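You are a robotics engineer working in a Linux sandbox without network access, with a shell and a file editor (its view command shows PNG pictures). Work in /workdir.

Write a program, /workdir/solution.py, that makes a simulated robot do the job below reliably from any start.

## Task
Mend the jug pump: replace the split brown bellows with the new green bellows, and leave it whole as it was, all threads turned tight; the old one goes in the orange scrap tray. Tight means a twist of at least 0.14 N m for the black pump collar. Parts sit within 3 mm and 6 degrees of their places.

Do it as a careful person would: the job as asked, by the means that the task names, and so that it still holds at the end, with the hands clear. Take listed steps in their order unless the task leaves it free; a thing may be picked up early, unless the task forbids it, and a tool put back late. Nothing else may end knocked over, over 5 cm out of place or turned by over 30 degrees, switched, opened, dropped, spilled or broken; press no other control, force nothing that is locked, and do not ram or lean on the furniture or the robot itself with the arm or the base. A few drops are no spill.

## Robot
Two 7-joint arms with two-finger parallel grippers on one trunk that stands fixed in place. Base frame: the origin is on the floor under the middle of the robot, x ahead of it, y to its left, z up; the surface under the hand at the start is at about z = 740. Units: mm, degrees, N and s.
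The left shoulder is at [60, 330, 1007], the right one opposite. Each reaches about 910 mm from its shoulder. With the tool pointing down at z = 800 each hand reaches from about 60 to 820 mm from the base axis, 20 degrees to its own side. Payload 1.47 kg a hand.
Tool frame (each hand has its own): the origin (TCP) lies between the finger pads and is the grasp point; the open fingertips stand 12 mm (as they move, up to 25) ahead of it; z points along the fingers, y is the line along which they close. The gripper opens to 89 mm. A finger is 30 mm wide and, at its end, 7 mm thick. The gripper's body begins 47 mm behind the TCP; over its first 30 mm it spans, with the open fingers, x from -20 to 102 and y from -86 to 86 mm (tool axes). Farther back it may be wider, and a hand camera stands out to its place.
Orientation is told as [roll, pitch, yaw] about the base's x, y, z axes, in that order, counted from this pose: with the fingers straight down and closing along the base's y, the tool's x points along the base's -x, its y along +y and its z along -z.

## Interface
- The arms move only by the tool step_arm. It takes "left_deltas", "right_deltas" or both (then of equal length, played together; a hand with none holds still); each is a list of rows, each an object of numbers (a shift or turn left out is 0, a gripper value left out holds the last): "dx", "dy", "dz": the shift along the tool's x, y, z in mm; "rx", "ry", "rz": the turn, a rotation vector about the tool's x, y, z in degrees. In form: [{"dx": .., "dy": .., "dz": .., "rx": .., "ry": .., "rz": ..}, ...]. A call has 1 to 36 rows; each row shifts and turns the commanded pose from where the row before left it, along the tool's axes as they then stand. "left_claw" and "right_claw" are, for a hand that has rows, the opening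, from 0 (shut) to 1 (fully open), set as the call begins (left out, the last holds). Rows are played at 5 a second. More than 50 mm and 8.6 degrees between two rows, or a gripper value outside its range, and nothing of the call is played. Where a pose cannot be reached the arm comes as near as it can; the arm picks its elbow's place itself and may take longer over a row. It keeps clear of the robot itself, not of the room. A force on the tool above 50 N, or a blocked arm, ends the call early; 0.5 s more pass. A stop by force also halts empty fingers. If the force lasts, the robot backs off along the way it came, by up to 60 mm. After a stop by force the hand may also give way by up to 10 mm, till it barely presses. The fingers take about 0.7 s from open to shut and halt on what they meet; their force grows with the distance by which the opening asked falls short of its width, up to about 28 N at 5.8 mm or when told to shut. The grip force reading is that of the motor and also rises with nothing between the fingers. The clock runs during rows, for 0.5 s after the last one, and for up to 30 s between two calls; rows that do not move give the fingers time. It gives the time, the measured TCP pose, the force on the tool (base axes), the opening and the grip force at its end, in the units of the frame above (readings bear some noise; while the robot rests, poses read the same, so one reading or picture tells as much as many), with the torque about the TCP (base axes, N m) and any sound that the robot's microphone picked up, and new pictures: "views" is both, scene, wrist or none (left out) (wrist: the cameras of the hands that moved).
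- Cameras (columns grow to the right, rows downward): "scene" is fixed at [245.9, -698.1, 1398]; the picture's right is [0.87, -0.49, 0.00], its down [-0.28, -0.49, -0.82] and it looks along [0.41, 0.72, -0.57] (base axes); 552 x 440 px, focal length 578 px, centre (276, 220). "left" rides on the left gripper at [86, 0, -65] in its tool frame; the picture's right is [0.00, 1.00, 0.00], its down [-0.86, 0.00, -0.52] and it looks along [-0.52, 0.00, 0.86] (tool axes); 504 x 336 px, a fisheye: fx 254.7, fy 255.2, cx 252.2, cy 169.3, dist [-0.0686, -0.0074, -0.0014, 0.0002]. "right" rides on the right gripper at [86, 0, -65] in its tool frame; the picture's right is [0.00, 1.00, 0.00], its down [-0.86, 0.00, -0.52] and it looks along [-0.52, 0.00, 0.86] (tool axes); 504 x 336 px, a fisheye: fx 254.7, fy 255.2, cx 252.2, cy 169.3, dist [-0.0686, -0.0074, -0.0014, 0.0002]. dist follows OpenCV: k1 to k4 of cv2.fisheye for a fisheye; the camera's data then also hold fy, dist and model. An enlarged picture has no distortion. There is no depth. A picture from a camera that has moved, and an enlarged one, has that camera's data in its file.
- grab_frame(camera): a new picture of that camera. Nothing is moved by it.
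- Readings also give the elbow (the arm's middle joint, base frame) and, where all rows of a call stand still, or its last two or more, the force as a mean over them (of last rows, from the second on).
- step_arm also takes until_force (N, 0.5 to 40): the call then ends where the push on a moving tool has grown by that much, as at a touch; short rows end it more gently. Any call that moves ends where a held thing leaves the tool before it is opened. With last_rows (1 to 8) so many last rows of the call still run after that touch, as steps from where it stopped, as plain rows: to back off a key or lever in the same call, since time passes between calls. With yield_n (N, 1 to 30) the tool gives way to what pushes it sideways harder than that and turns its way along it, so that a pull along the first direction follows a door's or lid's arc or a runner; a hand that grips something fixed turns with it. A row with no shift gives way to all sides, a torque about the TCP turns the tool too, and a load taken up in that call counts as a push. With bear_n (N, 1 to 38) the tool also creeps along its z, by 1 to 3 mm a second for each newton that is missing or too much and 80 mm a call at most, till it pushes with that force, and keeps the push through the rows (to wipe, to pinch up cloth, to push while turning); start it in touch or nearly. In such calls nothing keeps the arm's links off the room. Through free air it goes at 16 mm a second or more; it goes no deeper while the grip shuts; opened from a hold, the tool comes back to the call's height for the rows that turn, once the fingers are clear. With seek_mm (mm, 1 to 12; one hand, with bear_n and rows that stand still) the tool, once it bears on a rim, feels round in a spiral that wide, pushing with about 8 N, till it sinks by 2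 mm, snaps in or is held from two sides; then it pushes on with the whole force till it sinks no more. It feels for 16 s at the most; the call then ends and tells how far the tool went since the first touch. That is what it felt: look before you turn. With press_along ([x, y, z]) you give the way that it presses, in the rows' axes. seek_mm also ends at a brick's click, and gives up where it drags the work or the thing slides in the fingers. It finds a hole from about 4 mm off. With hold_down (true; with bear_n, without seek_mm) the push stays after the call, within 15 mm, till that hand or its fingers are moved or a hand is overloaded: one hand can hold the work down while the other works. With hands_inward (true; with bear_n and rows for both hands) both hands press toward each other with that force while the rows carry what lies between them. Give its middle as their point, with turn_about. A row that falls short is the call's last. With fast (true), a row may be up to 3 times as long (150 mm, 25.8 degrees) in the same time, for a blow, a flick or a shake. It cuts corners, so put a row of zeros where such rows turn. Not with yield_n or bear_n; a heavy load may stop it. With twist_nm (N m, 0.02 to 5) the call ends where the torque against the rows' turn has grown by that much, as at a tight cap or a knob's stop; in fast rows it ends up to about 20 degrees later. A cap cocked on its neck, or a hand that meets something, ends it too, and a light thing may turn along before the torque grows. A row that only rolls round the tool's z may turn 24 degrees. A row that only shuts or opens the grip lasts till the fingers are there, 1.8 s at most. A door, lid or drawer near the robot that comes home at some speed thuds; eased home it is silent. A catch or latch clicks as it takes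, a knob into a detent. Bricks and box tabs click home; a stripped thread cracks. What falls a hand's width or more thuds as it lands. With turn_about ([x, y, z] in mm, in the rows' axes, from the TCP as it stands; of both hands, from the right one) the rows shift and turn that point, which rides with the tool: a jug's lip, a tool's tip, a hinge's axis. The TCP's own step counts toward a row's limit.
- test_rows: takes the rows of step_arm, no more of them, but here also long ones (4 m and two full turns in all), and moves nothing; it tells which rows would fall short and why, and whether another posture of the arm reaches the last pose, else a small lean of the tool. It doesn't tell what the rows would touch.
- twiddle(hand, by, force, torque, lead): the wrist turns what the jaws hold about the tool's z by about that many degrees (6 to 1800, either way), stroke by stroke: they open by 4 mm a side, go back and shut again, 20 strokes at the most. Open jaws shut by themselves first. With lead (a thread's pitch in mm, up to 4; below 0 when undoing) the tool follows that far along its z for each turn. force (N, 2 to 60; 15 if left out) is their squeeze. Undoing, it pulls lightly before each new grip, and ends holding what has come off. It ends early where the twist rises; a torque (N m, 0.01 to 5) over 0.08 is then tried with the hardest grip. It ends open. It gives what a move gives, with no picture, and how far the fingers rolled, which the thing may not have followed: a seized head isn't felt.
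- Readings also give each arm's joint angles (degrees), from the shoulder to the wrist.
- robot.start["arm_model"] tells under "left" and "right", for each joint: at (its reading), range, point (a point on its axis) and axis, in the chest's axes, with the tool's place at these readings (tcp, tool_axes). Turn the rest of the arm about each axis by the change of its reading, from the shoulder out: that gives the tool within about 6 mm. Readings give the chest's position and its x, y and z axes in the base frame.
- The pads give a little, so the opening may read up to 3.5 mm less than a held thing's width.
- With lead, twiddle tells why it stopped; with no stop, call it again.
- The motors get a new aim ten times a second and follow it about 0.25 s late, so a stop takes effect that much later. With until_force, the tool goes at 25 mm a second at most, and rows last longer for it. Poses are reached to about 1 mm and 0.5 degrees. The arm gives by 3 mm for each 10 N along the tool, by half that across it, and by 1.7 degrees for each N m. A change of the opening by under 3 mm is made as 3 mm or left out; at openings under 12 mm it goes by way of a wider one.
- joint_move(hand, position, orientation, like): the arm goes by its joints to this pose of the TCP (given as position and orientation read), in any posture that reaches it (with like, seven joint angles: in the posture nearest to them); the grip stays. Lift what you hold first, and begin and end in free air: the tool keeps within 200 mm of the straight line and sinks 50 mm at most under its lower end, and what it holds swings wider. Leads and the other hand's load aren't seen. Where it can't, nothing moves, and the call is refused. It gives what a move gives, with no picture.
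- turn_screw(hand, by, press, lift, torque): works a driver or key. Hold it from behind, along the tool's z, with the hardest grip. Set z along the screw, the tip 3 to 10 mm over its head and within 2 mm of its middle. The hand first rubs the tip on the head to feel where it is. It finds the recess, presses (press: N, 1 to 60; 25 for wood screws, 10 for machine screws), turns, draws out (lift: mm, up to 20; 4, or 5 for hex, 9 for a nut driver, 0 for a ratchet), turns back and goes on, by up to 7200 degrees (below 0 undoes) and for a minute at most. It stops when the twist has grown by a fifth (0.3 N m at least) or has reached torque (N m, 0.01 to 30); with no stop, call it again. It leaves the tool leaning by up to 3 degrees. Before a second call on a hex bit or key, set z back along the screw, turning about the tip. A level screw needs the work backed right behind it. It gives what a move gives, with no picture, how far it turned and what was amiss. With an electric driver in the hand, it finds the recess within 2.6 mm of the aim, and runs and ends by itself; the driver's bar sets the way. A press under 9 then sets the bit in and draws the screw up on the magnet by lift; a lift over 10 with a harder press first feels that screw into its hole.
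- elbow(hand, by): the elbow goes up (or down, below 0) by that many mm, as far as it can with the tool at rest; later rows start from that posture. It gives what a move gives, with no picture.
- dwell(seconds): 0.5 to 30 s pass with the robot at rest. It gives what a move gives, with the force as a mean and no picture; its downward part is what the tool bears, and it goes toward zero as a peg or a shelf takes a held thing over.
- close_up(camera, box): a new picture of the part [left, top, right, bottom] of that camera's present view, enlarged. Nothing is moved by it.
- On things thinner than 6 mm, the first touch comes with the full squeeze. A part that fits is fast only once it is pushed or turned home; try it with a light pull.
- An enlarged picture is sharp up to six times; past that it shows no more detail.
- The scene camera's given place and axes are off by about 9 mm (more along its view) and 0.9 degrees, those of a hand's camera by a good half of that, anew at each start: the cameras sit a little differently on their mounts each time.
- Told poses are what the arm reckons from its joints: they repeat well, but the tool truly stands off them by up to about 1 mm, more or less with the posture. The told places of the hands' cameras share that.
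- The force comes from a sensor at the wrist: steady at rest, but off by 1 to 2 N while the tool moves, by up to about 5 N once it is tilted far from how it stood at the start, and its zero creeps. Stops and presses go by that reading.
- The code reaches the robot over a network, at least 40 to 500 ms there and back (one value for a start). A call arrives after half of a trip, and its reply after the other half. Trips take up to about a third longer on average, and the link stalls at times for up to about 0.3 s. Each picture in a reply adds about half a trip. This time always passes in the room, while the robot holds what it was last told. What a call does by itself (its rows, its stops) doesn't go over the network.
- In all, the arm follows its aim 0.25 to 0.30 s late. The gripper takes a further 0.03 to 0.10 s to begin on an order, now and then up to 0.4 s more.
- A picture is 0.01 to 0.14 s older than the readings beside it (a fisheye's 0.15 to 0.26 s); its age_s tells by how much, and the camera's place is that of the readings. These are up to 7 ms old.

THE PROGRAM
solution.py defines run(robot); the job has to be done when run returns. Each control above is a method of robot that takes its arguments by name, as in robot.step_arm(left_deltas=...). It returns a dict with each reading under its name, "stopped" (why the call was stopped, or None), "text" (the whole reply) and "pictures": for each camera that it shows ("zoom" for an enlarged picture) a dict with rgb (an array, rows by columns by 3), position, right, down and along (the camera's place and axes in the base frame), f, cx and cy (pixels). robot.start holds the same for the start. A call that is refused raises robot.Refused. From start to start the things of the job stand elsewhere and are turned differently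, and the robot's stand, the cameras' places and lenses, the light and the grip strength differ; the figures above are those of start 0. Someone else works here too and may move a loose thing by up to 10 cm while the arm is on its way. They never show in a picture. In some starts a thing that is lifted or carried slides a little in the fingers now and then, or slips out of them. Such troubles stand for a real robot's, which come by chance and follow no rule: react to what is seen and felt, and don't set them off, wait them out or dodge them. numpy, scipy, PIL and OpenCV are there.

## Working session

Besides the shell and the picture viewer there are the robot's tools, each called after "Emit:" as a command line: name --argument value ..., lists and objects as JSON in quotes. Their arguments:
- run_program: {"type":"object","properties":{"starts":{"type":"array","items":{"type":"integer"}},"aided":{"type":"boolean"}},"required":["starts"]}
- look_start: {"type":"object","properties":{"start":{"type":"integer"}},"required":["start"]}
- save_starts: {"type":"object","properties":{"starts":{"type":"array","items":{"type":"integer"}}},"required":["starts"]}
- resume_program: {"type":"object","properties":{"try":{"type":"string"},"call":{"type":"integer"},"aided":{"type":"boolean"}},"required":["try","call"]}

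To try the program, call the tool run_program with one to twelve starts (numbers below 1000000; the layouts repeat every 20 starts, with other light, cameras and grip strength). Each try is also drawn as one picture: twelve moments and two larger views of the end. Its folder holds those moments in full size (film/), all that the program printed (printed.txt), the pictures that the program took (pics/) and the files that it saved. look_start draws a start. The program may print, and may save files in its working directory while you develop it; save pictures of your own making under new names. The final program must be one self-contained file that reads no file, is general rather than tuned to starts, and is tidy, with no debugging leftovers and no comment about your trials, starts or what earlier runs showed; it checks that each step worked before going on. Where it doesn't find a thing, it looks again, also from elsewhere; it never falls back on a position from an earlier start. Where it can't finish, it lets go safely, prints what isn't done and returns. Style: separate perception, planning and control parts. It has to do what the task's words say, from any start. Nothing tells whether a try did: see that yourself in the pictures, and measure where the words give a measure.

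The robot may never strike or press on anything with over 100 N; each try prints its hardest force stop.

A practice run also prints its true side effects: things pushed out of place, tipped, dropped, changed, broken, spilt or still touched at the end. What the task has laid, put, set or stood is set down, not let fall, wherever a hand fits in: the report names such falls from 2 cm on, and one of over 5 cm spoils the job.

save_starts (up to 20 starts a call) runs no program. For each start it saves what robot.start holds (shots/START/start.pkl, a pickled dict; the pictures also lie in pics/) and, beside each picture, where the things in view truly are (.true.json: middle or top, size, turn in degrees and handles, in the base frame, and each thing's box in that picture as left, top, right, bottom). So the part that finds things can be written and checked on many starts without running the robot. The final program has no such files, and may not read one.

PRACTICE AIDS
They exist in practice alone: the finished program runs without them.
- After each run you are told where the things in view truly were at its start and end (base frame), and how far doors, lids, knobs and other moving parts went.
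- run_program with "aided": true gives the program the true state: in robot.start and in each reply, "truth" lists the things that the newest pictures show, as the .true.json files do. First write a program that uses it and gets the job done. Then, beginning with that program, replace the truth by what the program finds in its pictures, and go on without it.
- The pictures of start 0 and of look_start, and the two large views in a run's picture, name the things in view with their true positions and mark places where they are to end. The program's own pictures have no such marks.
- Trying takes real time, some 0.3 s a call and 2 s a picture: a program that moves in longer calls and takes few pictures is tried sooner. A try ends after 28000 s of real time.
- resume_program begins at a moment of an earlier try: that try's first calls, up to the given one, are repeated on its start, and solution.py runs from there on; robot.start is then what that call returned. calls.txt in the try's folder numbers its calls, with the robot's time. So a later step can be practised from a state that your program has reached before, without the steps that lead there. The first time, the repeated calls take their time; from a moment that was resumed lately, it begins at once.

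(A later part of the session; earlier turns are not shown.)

Emit:
run_program --starts '[19,39,38,0,3,4,8,9,10,11,12,13]' --aided true

```text
start 19: the program ran to its end; ended at 727 s after 374 calls; force stops 0; side effects: none; picture: runs/021_start19/film.png
truly, at the start (base frame, mm): white pump body middle [440.0, -138.0, 805.0], turned -27.0 degrees; new green bellows middle [598.0, -159.0, 780.0], turned 99.0 degrees; blue pump head middle [427.0, -163.0, 883.0], turned -27.0 degrees; black pump collar middle [427.0, -163.0, 861.0], turned -27.0 degrees; orange scrap tray top [519.0, -294.0, 752.0], turned -86.0 degrees; teal drying board middle [478.0, -147.0, 744.0], turned -86.0 degrees; orange scrap tray middle [519.0, -294.0, 763.0], turned -86.0 degrees; jug pump leaflet middle [803.0, -62.0, 873.0], turned -93.0 degrees
truly, at the end (base frame, mm): white pump body middle [438.0, -138.0, 805.0], turned -29.0 degrees; blue pump head middle [424.0, -164.0, 883.0], turned -29.0 degrees; black pump collar middle [424.0, -164.0, 861.0], turned 17.0 degrees; split brown bellows middle [520.0, -294.0, 784.0], turned -58.0 degrees; orange scrap tray top [519.0, -294.0, 752.0], turned -86.0 degrees; orange scrap tray middle [519.0, -294.0, 763.0], turned -86.0 degrees; teal drying board middle [478.0, -147.0, 744.0], turned -86.0 degrees
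The pump is mended, and the old bellows is in the tray.

start 39: the program ran to its end; ended at 605 s after 367 calls; force stops 0; side effects: none; picture: runs/021_start39/film.png
truly, at the start (base frame, mm): white pump body middle [440.0, -138.0, 805.0], turned -27.0 degrees; new green bellows middle [598.0, -159.0, 780.0], turned 99.0 degrees; blue pump head middle [427.0, -163.0, 883.0], turned -27.0 degrees; black pump collar middle [427.0, -163.0, 861.0], turned -27.0 degrees; orange scrap tray top [519.0, -294.0, 752.0], turned -86.0 degrees; orange scrap tray middle [519.0, -294.0, 763.0], turned -86.0 degrees; teal drying board middle [478.0, -147.0, 744.0], turned -86.0 degrees
truly, at the end (base frame, mm): white pump body middle [440.0, -139.0, 805.0], turned -27.0 degrees; blue pump head middle [427.0, -164.0, 883.0], turned -27.0 degrees; black pump collar middle [427.0, -165.0, 861.0], turned -47.0 degrees; split brown bellows middle [519.0, -297.0, 784.0], turned -60.0 degrees; orange scrap tray top [519.0, -294.0, 752.0], turned -86.0 degrees; orange scrap tray middle [519.0, -294.0, 763.0], turned -86.0 degrees; teal drying board middle [478.0, -147.0, 744.0], turned -86.0 degrees
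The pump is mended, and the old bellows is in the tray.

start 38: the program ran to its end; ended at 696 s after 370 calls; force stops 0; side effects: none; picture: runs/021_start38/film.png
truly, at the start (base frame, mm): white pump body middle [381.0, -105.0, 805.0], turned -43.0 degrees; new green bellows middle [477.0, 119.0, 780.0], turned -34.0 degrees; blue pump head middle [361.0, -126.0, 883.0], turned -43.0 degrees; black pump collar middle [361.0, -126.0, 861.0], turned -43.0 degrees; orange scrap tray top [428.0, -244.0, 752.0], turned -86.0 degrees; orange scrap tray middle [428.0, -244.0, 763.0], turned -86.0 degrees; teal drying board middle [388.0, -97.0, 744.0], turned -86.0 degrees
truly, at the end (base frame, mm): white pump body middle [379.0, -104.0, 805.0], turned -43.0 degrees; blue pump head middle [359.0, -126.0, 883.0], turned -27.0 degrees; black pump collar middle [359.0, -125.0, 861.0], turned -53.0 degrees; split brown bellows middle [428.0, -245.0, 784.0], turned -48.0 degrees; orange scrap tray top [428.0, -244.0, 752.0], turned -86.0 degrees; orange scrap tray middle [428.0, -244.0, 763.0], turned -86.0 degrees; teal drying board middle [388.0, -97.0, 744.0], turned -86.0 degrees
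The pump is mended, and the old bellows is in the tray.

start 0: the program ran to its end; ended at 570 s after 333 calls; force stops 0; side effects: none; picture: runs/021_start0/film.png
truly, at the start (base frame, mm): white pump body middle [612.0, -67.0, 805.0], turned -97.0 degrees; new green bellows middle [556.0, 46.0, 780.0], turned -101.0 degrees; blue pump head middle [583.0, -64.0, 883.0], turned -97.0 degrees; black pump collar middle [583.0, -64.0, 861.0], turned -97.0 degrees; orange scrap tray top [616.0, -210.0, 752.0], turned -34.0 degrees; teal drying board middle [548.0, -137.0, 744.0], turned -89.0 degrees; orange scrap tray middle [616.0, -210.0, 763.0], turned -34.0 degrees
truly, at the end (base frame, mm): white pump body middle [610.0, -67.0, 805.0], turned -97.0 degrees; blue pump head middle [581.0, -63.0, 883.0], turned -97.0 degrees; black pump collar middle [581.0, -63.0, 861.0], turned -81.0 degrees; split brown bellows middle [614.0, -210.0, 784.0], turned -132.0 degrees; orange scrap tray top [616.0, -210.0, 752.0], turned -34.0 degrees; orange scrap tray middle [616.0, -210.0, 763.0], turned -34.0 degrees; teal drying board middle [549.0, -137.0, 744.0], turned -89.0 degrees
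FAULT ('col', 'away', 0.5) [533.5 -187.6 961.8]
Setback: the collar slipped out of the fingers.
The pump is mended, and the old bellows is in the tray.

start 3: the program ran to its end; ended at 788 s after 405 calls; force stops 0; side effects: none; picture: runs/021_start3/film.png
truly, at the start (base frame, mm): white pump body middle [428.0, -24.0, 805.0], turned -56.0 degrees; new green bellows middle [444.0, 115.0, 780.0], turned -38.0 degrees; blue pump head middle [404.0, -41.0, 883.0], turned -56.0 degrees; black pump collar middle [404.0, -41.0, 861.0], turned -56.0 degrees; orange scrap tray top [494.0, -165.0, 752.0], turned -95.0 degrees; orange scrap tray middle [494.0, -165.0, 763.0], turned -95.0 degrees; teal drying board middle [476.0, -13.0, 744.0], turned -95.0 degrees
truly, at the end (base frame, mm): white pump body middle [427.0, -25.0, 805.0], turned -58.0 degrees; blue pump head middle [402.0, -41.0, 883.0], turned -51.0 degrees; black pump collar middle [402.0, -41.0, 861.0], turned -72.0 degrees; split brown bellows middle [492.0, -168.0, 784.0], turned -38.0 degrees; orange scrap tray top [493.0, -166.0, 752.0], turned -95.0 degrees; orange scrap tray middle [493.0, -166.0, 763.0], turned -95.0 degrees
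Setback: the collar slipped out of the fingers.
FAULT ('hea', 'away', 0.5) [473.9 -41.7 953.6]
Setback: the head slipped out of the fingers.
The pump is mended, and the old bellows is in the tray.

start 4: the program ran to its end; ended at 615 s after 375 calls; force stops 0; side effects: none; picture: runs/021_start4/film.png
truly, at the start (base frame, mm): white pump body middle [497.0, 51.0, 805.0], turned -125.0 degrees; new green bellows middle [518.0, 280.0, 759.0], turned 3.0 degrees; blue pump head middle [473.0, 68.0, 883.0], turned -125.0 degrees; black pump collar middle [473.0, 68.0, 861.0], turned -125.0 degrees; orange scrap tray top [535.0, -130.0, 752.0], turned -86.0 degrees; orange scrap tray middle [535.0, -130.0, 763.0], turned -86.0 degrees; teal drying board middle [496.0, 18.0, 744.0], turned -86.0 degrees
truly, at the end (base frame, mm): white pump body middle [497.0, 54.0, 805.0], turned -124.0 degrees; blue pump head middle [473.0, 70.0, 883.0], turned -164.0 degrees; black pump collar middle [473.0, 70.0, 861.0], turned -103.0 degrees; split brown bellows middle [534.0, -129.0, 784.0], turned -126.0 degrees; orange scrap tray top [535.0, -130.0, 752.0], turned -86.0 degrees; orange scrap tray middle [535.0, -130.0, 763.0], turned -86.0 degrees
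FAULT ('old', 'away', 0.5) [501.8 -27.2 958.7]
Setback: the old bellows slipped out of the fingers.
The pump is mended, and the old bellows is in the tray.

start 8: the program ran to its end; ended at 667 s after 358 calls; force stops 0; side effects: none; picture: runs/021_start8/film.png
truly, at the start (base frame, mm): white pump body middle [445.0, -63.0, 805.0], turned -59.0 degrees; new green bellows middle [440.0, 104.0, 780.0], turned 147.0 degrees; blue pump head middle [420.0, -78.0, 883.0], turned -59.0 degrees; black pump collar middle [420.0, -78.0, 861.0], turned -59.0 degrees; orange scrap tray top [477.0, -225.0, 752.0], turned -86.0 degrees; teal drying board middle [436.0, -77.0, 744.0], turned -86.0 degrees; orange scrap tray middle [477.0, -225.0, 763.0], turned -86.0 degrees; jug pump leaflet middle [748.0, 23.0, 873.0], turned -90.0 degrees
truly, at the end (base frame, mm): white pump body middle [445.0, -64.0, 805.0], turned -59.0 degrees; blue pump head middle [420.0, -79.0, 883.0], turned -58.0 degrees; black pump collar middle [420.0, -79.0, 861.0], turned -92.0 degrees; split brown bellows middle [477.0, -227.0, 784.0], turned -20.0 degrees; orange scrap tray top [477.0, -225.0, 752.0], turned -86.0 degrees; orange scrap tray middle [477.0, -225.0, 763.0], turned -86.0 degrees
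FAULT ('new', 'pump', 0.5) [412.2 22.3 942.4]
Setback: the new bellows slipped out of the fingers.
The pump is mended, and the old bellows is in the tray.

start 9: the program ran to its end; ended at 404 s after 244 calls; force stops 0; side effects: pump head on the floor; picture: runs/021_start9/film.png
truly, at the start (base frame, mm): white pump body middle [360.0, -143.0, 805.0], turned -76.0 degrees; new green bellows middle [421.0, 43.0, 780.0], turned 52.0 degrees; blue pump head middle [332.0, -150.0, 883.0], turned -76.0 degrees; black pump collar middle [332.0, -150.0, 861.0], turned -76.0 degrees; orange scrap tray top [443.0, -285.0, 752.0], turned -88.0 degrees; jug pump leaflet middle [706.0, -37.0, 873.0], turned -96.0 degrees; teal drying board middle [408.0, -136.0, 744.0], turned -88.0 degrees; orange scrap tray middle [443.0, -285.0, 763.0], turned -88.0 degrees
truly, at the end (base frame, mm): white pump body middle [360.0, -142.0, 805.0], turned -76.0 degrees; new green bellows middle [332.0, -150.0, 855.0], turned 41.0 degrees; black pump collar middle [477.0, -61.0, 758.0], turned 34.0 degrees; split brown bellows middle [443.0, -286.0, 784.0], turned -42.0 degrees; orange scrap tray top [443.0, -285.0, 752.0], turned -88.0 degrees; orange scrap tray middle [443.0, -285.0, 763.0], turned -88.0 degrees; teal drying board middle [408.0, -136.0, 744.0], turned -88.0 degrees
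FAULT ('hea', 'pump', 0.6) [304.0 -115.0 952.8]
Setback: the head slipped out of the fingers.
Stopped, as the head isn't to be seen. Not done: bring the head to the pump; bring the collar to the pump; screw the collar tight.

start 10: the program ran to its end; ended at 1010 s after 600 calls; force stops 0; side effects: pump worn on the floor; picture: runs/021_start10/film.png
truly, at the start (base frame, mm): white pump body middle [572.0, 60.0, 805.0], turned -88.0 degrees; new green bellows middle [585.0, 159.0, 780.0], turned -77.0 degrees; blue pump head middle [542.0, 59.0, 883.0], turned -88.0 degrees; black pump collar middle [542.0, 59.0, 861.0], turned -88.0 degrees; orange scrap tray top [508.0, -74.0, 752.0], turned -84.0 degrees; orange scrap tray middle [508.0, -74.0, 763.0], turned -84.0 degrees; teal drying board middle [498.0, -5.0, 744.0], turned -90.0 degrees
truly, at the end (base frame, mm): white pump body middle [561.0, 163.0, 771.0], turned 33.0 degrees; new green bellows middle [596.0, 249.0, 759.0], turned 168.0 degrees; blue pump head middle [421.0, 168.0, 767.0], turned -143.0 degrees; black pump collar middle [404.0, -178.0, 758.0], turned 128.0 degrees; split brown bellows middle [81.0, 1101.0, 19.0], turned 176.0 degrees; orange scrap tray top [435.0, 245.0, 749.0], turned 86.0 degrees; orange scrap tray middle [435.0, 246.0, 760.0], turned 86.0 degrees; teal drying board middle [498.0, -5.0, 744.0], turned -90.0 degrees
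FAULT ('col', 'pump', 0.6) [586.9 -45.7 961.8]
Setback: the collar slipped out of the fingers.
Setback: the collar didn't come to rest.
Setback: the collar didn't come to rest.
Setback: the collar didn't come to rest.
Setback: the fingers didn't get hold of the head.
Setback: the fingers didn't get hold of the head.
Setback: the fingers didn't get hold of the head.
Setback: the fingers didn't get hold of the head.
Setback: the right hand didn't get through.
Setback: the right hand didn't get through.
Setback: the right hand didn't get through.
Setback: the right hand didn't get through.
Setback: the right hand didn't get through.
Setback: the right hand didn't get through.
Setback: the right hand didn't get through.
Setback: the right hand didn't get through.
Stopped, as it has been tried too often. Not done: bring the head to the pump; bring the collar to the pump; screw the collar tight.

start 11: the program ran to its end; ended at 539 s after 340 calls; force stops 0; side effects: none; picture: runs/021_start11/film.png
truly, at the start (base frame, mm): white pump body middle [438.0, 107.0, 805.0], turned -50.0 degrees; new green bellows middle [535.0, 294.0, 780.0], turned -133.0 degrees; blue pump head middle [415.0, 88.0, 883.0], turned -50.0 degrees; black pump collar middle [415.0, 88.0, 861.0], turned -50.0 degrees; orange scrap tray top [468.0, -43.0, 752.0], turned -87.0 degrees; orange scrap tray middle [468.0, -43.0, 763.0], turned -87.0 degrees; teal drying board middle [429.0, 105.0, 744.0], turned -87.0 degrees; jug pump leaflet middle [718.0, 8.0, 873.0], turned -95.0 degrees
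truly, at the end (base frame, mm): white pump body middle [437.0, 107.0, 805.0], turned -50.0 degrees; new green bellows middle [414.0, 198.0, 767.0], turned 15.0 degrees; blue pump head middle [495.0, 293.0, 768.0], turned -41.0 degrees; black pump collar middle [330.0, 153.0, 758.0], turned 38.0 degrees; split brown bellows middle [467.0, -42.0, 784.0], turned -78.0 degrees; orange scrap tray top [468.0, -43.0, 752.0], turned -87.0 degrees; teal drying board middle [429.0, 105.0, 744.0], turned -87.0 degrees
FAULT ('new', 'pump', 0.9) [394.3 128.4 954.7]
Setback: the new bellows slipped out of the fingers.
Setback: the right hand didn't get through.
Setback: the right hand didn't get through.
Setback: the right hand didn't get through.
Setback: the right hand didn't get through.
Setback: the right hand didn't get through.
Setback: the right hand didn't get through.
Setback: the right hand didn't get through.
Setback: the right hand didn't get through.
Setback: the right hand didn't get through.
Setback: the right hand didn't get through.
Setback: the right hand didn't get through.
Setback: the right hand didn't get through.
Setback: the right hand didn't get through.
Setback: the right hand didn't get through.
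Setback: the right hand didn't get through.
Stopped, as it has been tried too often. Not done: bring the new bellows to the pump; bring the head to the pump; bring the collar to the pump; screw the collar tight.

start 12: the program ran to its end; ended at 513 s after 299 calls; force stops 0; side effects: pump worn was dropped, not set down; picture: runs/021_start12/film.png
truly, at the start (base frame, mm): white pump body middle [396.0, 178.0, 805.0], turned -38.0 degrees; new green bellows middle [561.0, 148.0, 780.0], turned 83.0 degrees; blue pump head middle [378.0, 155.0, 883.0], turned -38.0 degrees; black pump collar middle [378.0, 155.0, 861.0], turned -38.0 degrees; orange scrap tray top [479.0, -8.0, 752.0], turned -91.0 degrees; orange scrap tray middle [479.0, -8.0, 763.0], turned -91.0 degrees; teal drying board middle [452.0, 143.0, 744.0], turned -91.0 degrees
truly, at the end (base frame, mm): white pump body middle [396.0, 179.0, 805.0], turned -37.0 degrees; new green bellows middle [561.0, 148.0, 780.0], turned 83.0 degrees; blue pump head middle [508.0, 305.0, 768.0], turned -32.0 degrees; black pump collar middle [386.0, 328.0, 758.0], turned 42.0 degrees; split brown bellows middle [409.0, 109.0, 767.0], turned -39.0 degrees; orange scrap tray top [478.0, -9.0, 752.0], turned -90.0 degrees; teal drying board middle [452.0, 143.0, 744.0], turned -91.0 degrees
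FAULT ('old', 'away', 0.15) [394.3 132.5 960.2]
Setback: the old bellows slipped out of the fingers.
Setback: no hand has room to take the old bellows.
Setback: no hand has room to take the old bellows.
Setback: no hand has room to take the old bellows.
Setback: no hand has room to take the old bellows.
Setback: no hand has room to take the old bellows.
Setback: no hand has room to take the old bellows.
Setback: no hand has room to take the old bellows.
Setback: no hand has room to take the old bellows.
Setback: no hand has room to take the old bellows.
Setback: no hand has room to take the old bellows.
Setback: no hand has room to take the old bellows.
Setback: no hand has room to take the old bellows.
Setback: no hand has room to take the old bellows.
Setback: no hand has room to take the old bellows.
Setback: no hand has room to take the old bellows.
Stopped, as it has been tried too often. Not done: bring the old bellows to the tray; bring the new bellows to the pump; bring the head to the pump; bring the collar to the pump; screw the collar tight.

start 13: the program ran to its end; ended at 477 s after 245 calls; force stops 0; side effects: none; picture: runs/021_start13/film.png
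truly, at the start (base frame, mm): white pump body middle [459.0, 152.0, 805.0], turned -86.0 degrees; new green bellows middle [474.0, -53.0, 780.0], turned 73.0 degrees; blue pump head middle [430.0, 150.0, 883.0], turned -86.0 degrees; black pump collar middle [430.0, 150.0, 861.0], turned -86.0 degrees; orange scrap tray top [577.0, 9.0, 752.0], turned -95.0 degrees; teal drying board middle [505.0, -11.0, 744.0], turned -90.0 degrees
truly, at the end (base frame, mm): white pump body middle [459.0, 153.0, 805.0], turned -85.0 degrees; new green bellows middle [431.0, 150.0, 855.0], turned 70.0 degrees; blue pump head middle [463.0, 65.0, 771.0], turned 130.0 degrees; black pump collar middle [429.0, -8.0, 758.0], turned 169.0 degrees; split brown bellows middle [576.0, 11.0, 784.0], turned -140.0 degrees; orange scrap tray top [577.0, 9.0, 752.0], turned -95.0 degrees
FAULT ('hea', 'away', 0.1) [428.3 121.6 953.2]
Setback: the head slipped out of the fingers.
Setback: there is no room to set the head down.
Setback: there is no room to set the head down.
Setback: there is no room to set the head down.
Setback: there is no room to set the head down.
Setback: there is no room to set the head down.
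Setback: there is no room to set the head down.
Setback: there is no room to set the head down.
Setback: there is no room to set the head down.
Setback: there is no room to set the head down.
Setback: there is no room to set the head down.
Setback: there is no room to set the head down.
Setback: there is no room to set the head down.
Setback: there is no room to set the head down.
Setback: there is no room to set the head down.
Setback: there is no room to set the head down.
Stopped, as it has been tried too often. Not done: bring the head to the pump; bring the collar to the pump; screw the collar tight.
```

```bash
cd /workdir/runs; sed -n '/^FAULT/,$p' 021_start10/log.txt | grep -v "turn " | cut -c1-260 | awk '!/TOUCH/ || ++n<8' | head -70
```

```text
FAULT ('col', 'pump', 0.6) [586.9 -45.7 961.8]
   c230 r [586.4 -44.6 961.7] F [-0.2 -0.1 0.0] Tz 0.01 w 80.0  | heard: thud
Setback: the collar slipped out of the fingers.
> search collar c236 t 408.3
   pick_out v29 collar ('board', '[643.6 -61.8 767.7]', '[1.0 0.0 0.0]') true ([656.0, -57.0, 755.0], 169)
> take collar pump c238 t 411.0
> examine collar c238 t 411.0
  look 30 c240 r [644.0 -62.2 853.4] 93/0 pump [1.1 -0.2] old [-0.5 -0.5 0.0] 0 0.3s
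> search collar c240 t 415.8
   pick_out v30 collar ('board', '[656.2 -60.0 750.0]', '[0.0 0.0 1.0]') true ([656.0, -57.0, 755.0], 169)
  look 31 c242 r [656.2 -60.5 823.4] 164/-0 pump [2.1 1.3] col [2.7 -2.3 -5.0] 0 0.1s
> put right pump c248 t 431.6
  look 32 c252 r [582.9 43.9 955.2] 159/-0 pump [0.6 -1.0] HELD col [3.9 -0.0 23.7] tilt 11.2 err [-1.6 -0.9 -0.3] true tilt 169 old [-0.7 -1.1 -0.0] 0 0.2s
   fitted head [0.4 0.2 -0.0]
> put right pump c252 t 437.6
  look 33 c256 r [579.7 42.7 948.6] 159/-12 pump [0.6 -0.4] HELD col [3.9 -0.0 23.7] tilt 0.1 err [-2.1 -1.0 -0.2] true tilt 178 old [-0.6 -0.5 -0.0] 0 0.2s
   fitted head [0.9 -0.1 0.0]
   c259 r [541.3 59.1 891.6] F [0.2 0.2 0.9] Tz 0.02 w 57.7 stopped in row 19 (right hand): TOUCH | 
   c263 r [543.4 58.1 891.6] F [-0.1 -0.2 0.4] Tz 0.03 w 57.7 stopped in row 4 (right hand): TOUCH | 
   c267 r [541.2 57.8 891.8] F [0.2 0.0 0.6] Tz 0.02 w 57.7 stopped in row 3 (right hand): TOUCH | 
   c271 r [542.2 59.1 891.4] F [0.0 -0.3 0.5] Tz 0.03 w 57.7 stopped in row 4 (right hand): TOUCH | 
   c275 r [541.4 56.9 891.5] F [0.1 -0.3 0.2] Tz 0.02 w 57.7 stopped in row 3 (right hand): TOUCH | 
   c279 r [541.8 59.9 891.6] F [-0.1 -0.5 0.6] Tz 0.03 w 57.7 stopped in row 4 (right hand): TOUCH | 
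   c283 r [542.4 56.9 891.7] F [-0.2 0.0 0.2] Tz 0.02 w 57.7 stopped in row 4 (right hand): TOUCH | 
Setback: the collar didn't come to rest.
> put right pump c287 t 481.4
  look 34 c290 r [402.4 174.6 797.2] 156/-12 HELD col [3.9 -0.0 23.7] tilt 0.0 err [-1.6 -0.2 -0.9] true tilt 178 0.1s
  look 35 c297 r [402.7 174.4 828.0] 156/-12 pump [-0.0 -2.8] col [1.6 -0.8 0.0] 0 0.1s
> take collar pump c297 t 496.1
  look 36 c299 r [403.3 174.8 832.0] 56/0 pump [-0.5 -3.4] col [0.6 -1.3 -0.0] 0 0.1s
> put right pump c305 t 511.4
  look 37 c309 r [520.6 20.6 948.3] 59/0 pump [0.1 -1.2] HELD col [0.1 -0.0 21.9] tilt 0.1 err [-1.3 0.4 0.6] true tilt 179 old [-0.5 -2.3 0.0] 0 0.2s
   fitted head [-0.1 -0.7 0.0]
Setback: the collar didn't come to rest.
> put right pump c340 t 557.3
  look 38 c343 r [403.0 173.7 794.7] 55/0 pump [-0.4 -3.4] HELD col [0.1 -0.0 21.9] tilt 0.1 err [-0.9 0.7 0.2] true tilt 179 0.1s
  look 39 c350 r [403.3 174.3 827.8] 55/0 pump [-0.3 -2.7] col [0.6 -1.1 -0.0] 0 0.1s
> take collar pump c350 t 572.0
  look 40 c352 r [402.9 175.5 831.4] 56/-0 pump [-0.8 -3.7] col [0.1 -2.1 -0.0] 0 0.1s
> put right pump c358 t 584.8
  look 41 c362 r [521.3 21.5 948.9] 59/0 pump [-0.0 -0.9] HELD col [-0.6 0.0 22.7] tilt 0.0 err [-2.1 0.2 -0.2] true tilt 180 old [-0.5 -1.5 0.0] 0 0.2s
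   fitted head [1.8 -2.0 0.0]
Setback: the collar didn't come to rest.
> put right pump c393 t 630.4
  look 42 c396 r [402.9 174.2 795.5] 56/0 pump [-0.3 -3.9] HELD col [-0.6 0.0 22.7] tilt 0.1 err [-2.1 0.9 1.2] true tilt 180 0.1s
  look 43 c403 r [403.3 174.4 828.3] 56/0 pump [-0.6 -3.5] col [0.2 -2.2 -3.0] 0 0.1s
> take collar pump c403 t 645.1
  look 44 c405 r [404.0 173.8 831.4] 56/0 pump [-0.7 -3.4] col [0.2 -2.2 -3.0] 0 0.1s
> put right pump c411 t 656.4
   c413 r [522.8 20.7 961.9] F [-0.3 -0.3 -0.3] Tz 0.02 w 58.1  | heard: thud
  look 45 c415 r [522.1 21.6 950.4] 59/-0 pump [0.1 -0.8] HELD col [-0.2 0.0 21.1] tilt 0.1 err [-1.9 -0.0 -0.3] true tilt 179 old [-0.4 -1.1 0.0] 0 0.2s
> search head c415 t 662.8
   pick_out v45 head ('board', '[488.8 4.5 772.1]', '[-0.8 -0.6 -0.0]') true ([487.0, 7.0, 767.0], 175)
> put right board c415 t 662.8
  look 46 c418 r [403.3 -177.5 794.5] 64/-1 HELD col [-0.2 0.0 21.1] tilt 0.4 err [-2.0 0.0 0.6] true tilt 179 0.2s
  look 47 c425 r [404.1 -178.2 827.9] 64/-0 col [0.5 -1.3 -0.0] 0 0.1s
> take head pump c425 t 678.8
> examine head c425 t 678.8
  look 48 c429 r [488.4 5.3 907.3] -84/0 pump [0.0 -0.8] 0.3s
> search head c429 t 686.8
   pick_out v48 head ('board', '[486.3 7.8 767.0]', '[-0.0 0.0 -1.0]') true ([487.0, 7.0, 767.0], 175)
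  look 49 c433 r [479.2 8.8 839.3] -1/50 pump [-0.5 -0.5] col [-1.3 2.6 -0.0] 0 hea [-0.6 -1.2 0.0] 180 old [-0.6 0.1 -0.0] 0 0.2s
Setback: the fingers didn't get hold of the head.
> take head pump c443 t 714.7
> examine head c443 t 714.7
  look 50 c447 r [485.8 6.5 852.1] -120/0 pump [-0.2 -1.6] hea [0.7 1.4 -1.0] 180 old [-0.4 -1.4 -0.0] 0 0.2s
> search head c447 t 723.4
   pick_out v50 head ('board', '[487.7 8.4 767.0]', '[-0.0 0.0 -1.0]') true ([487.0, 7.0, 768.0], 177)
  look 51 c451 r [481.7 9.0 839.3] -2/50 pump [0.0 -0.4] col [-0.9 2.2 -0.0] 0 hea [0.1 -1.1 -1.0] 180 old [-0.4 -0.4 -0.0] 0 0.2s
Setback: the fingers didn't get hold of the head.
```

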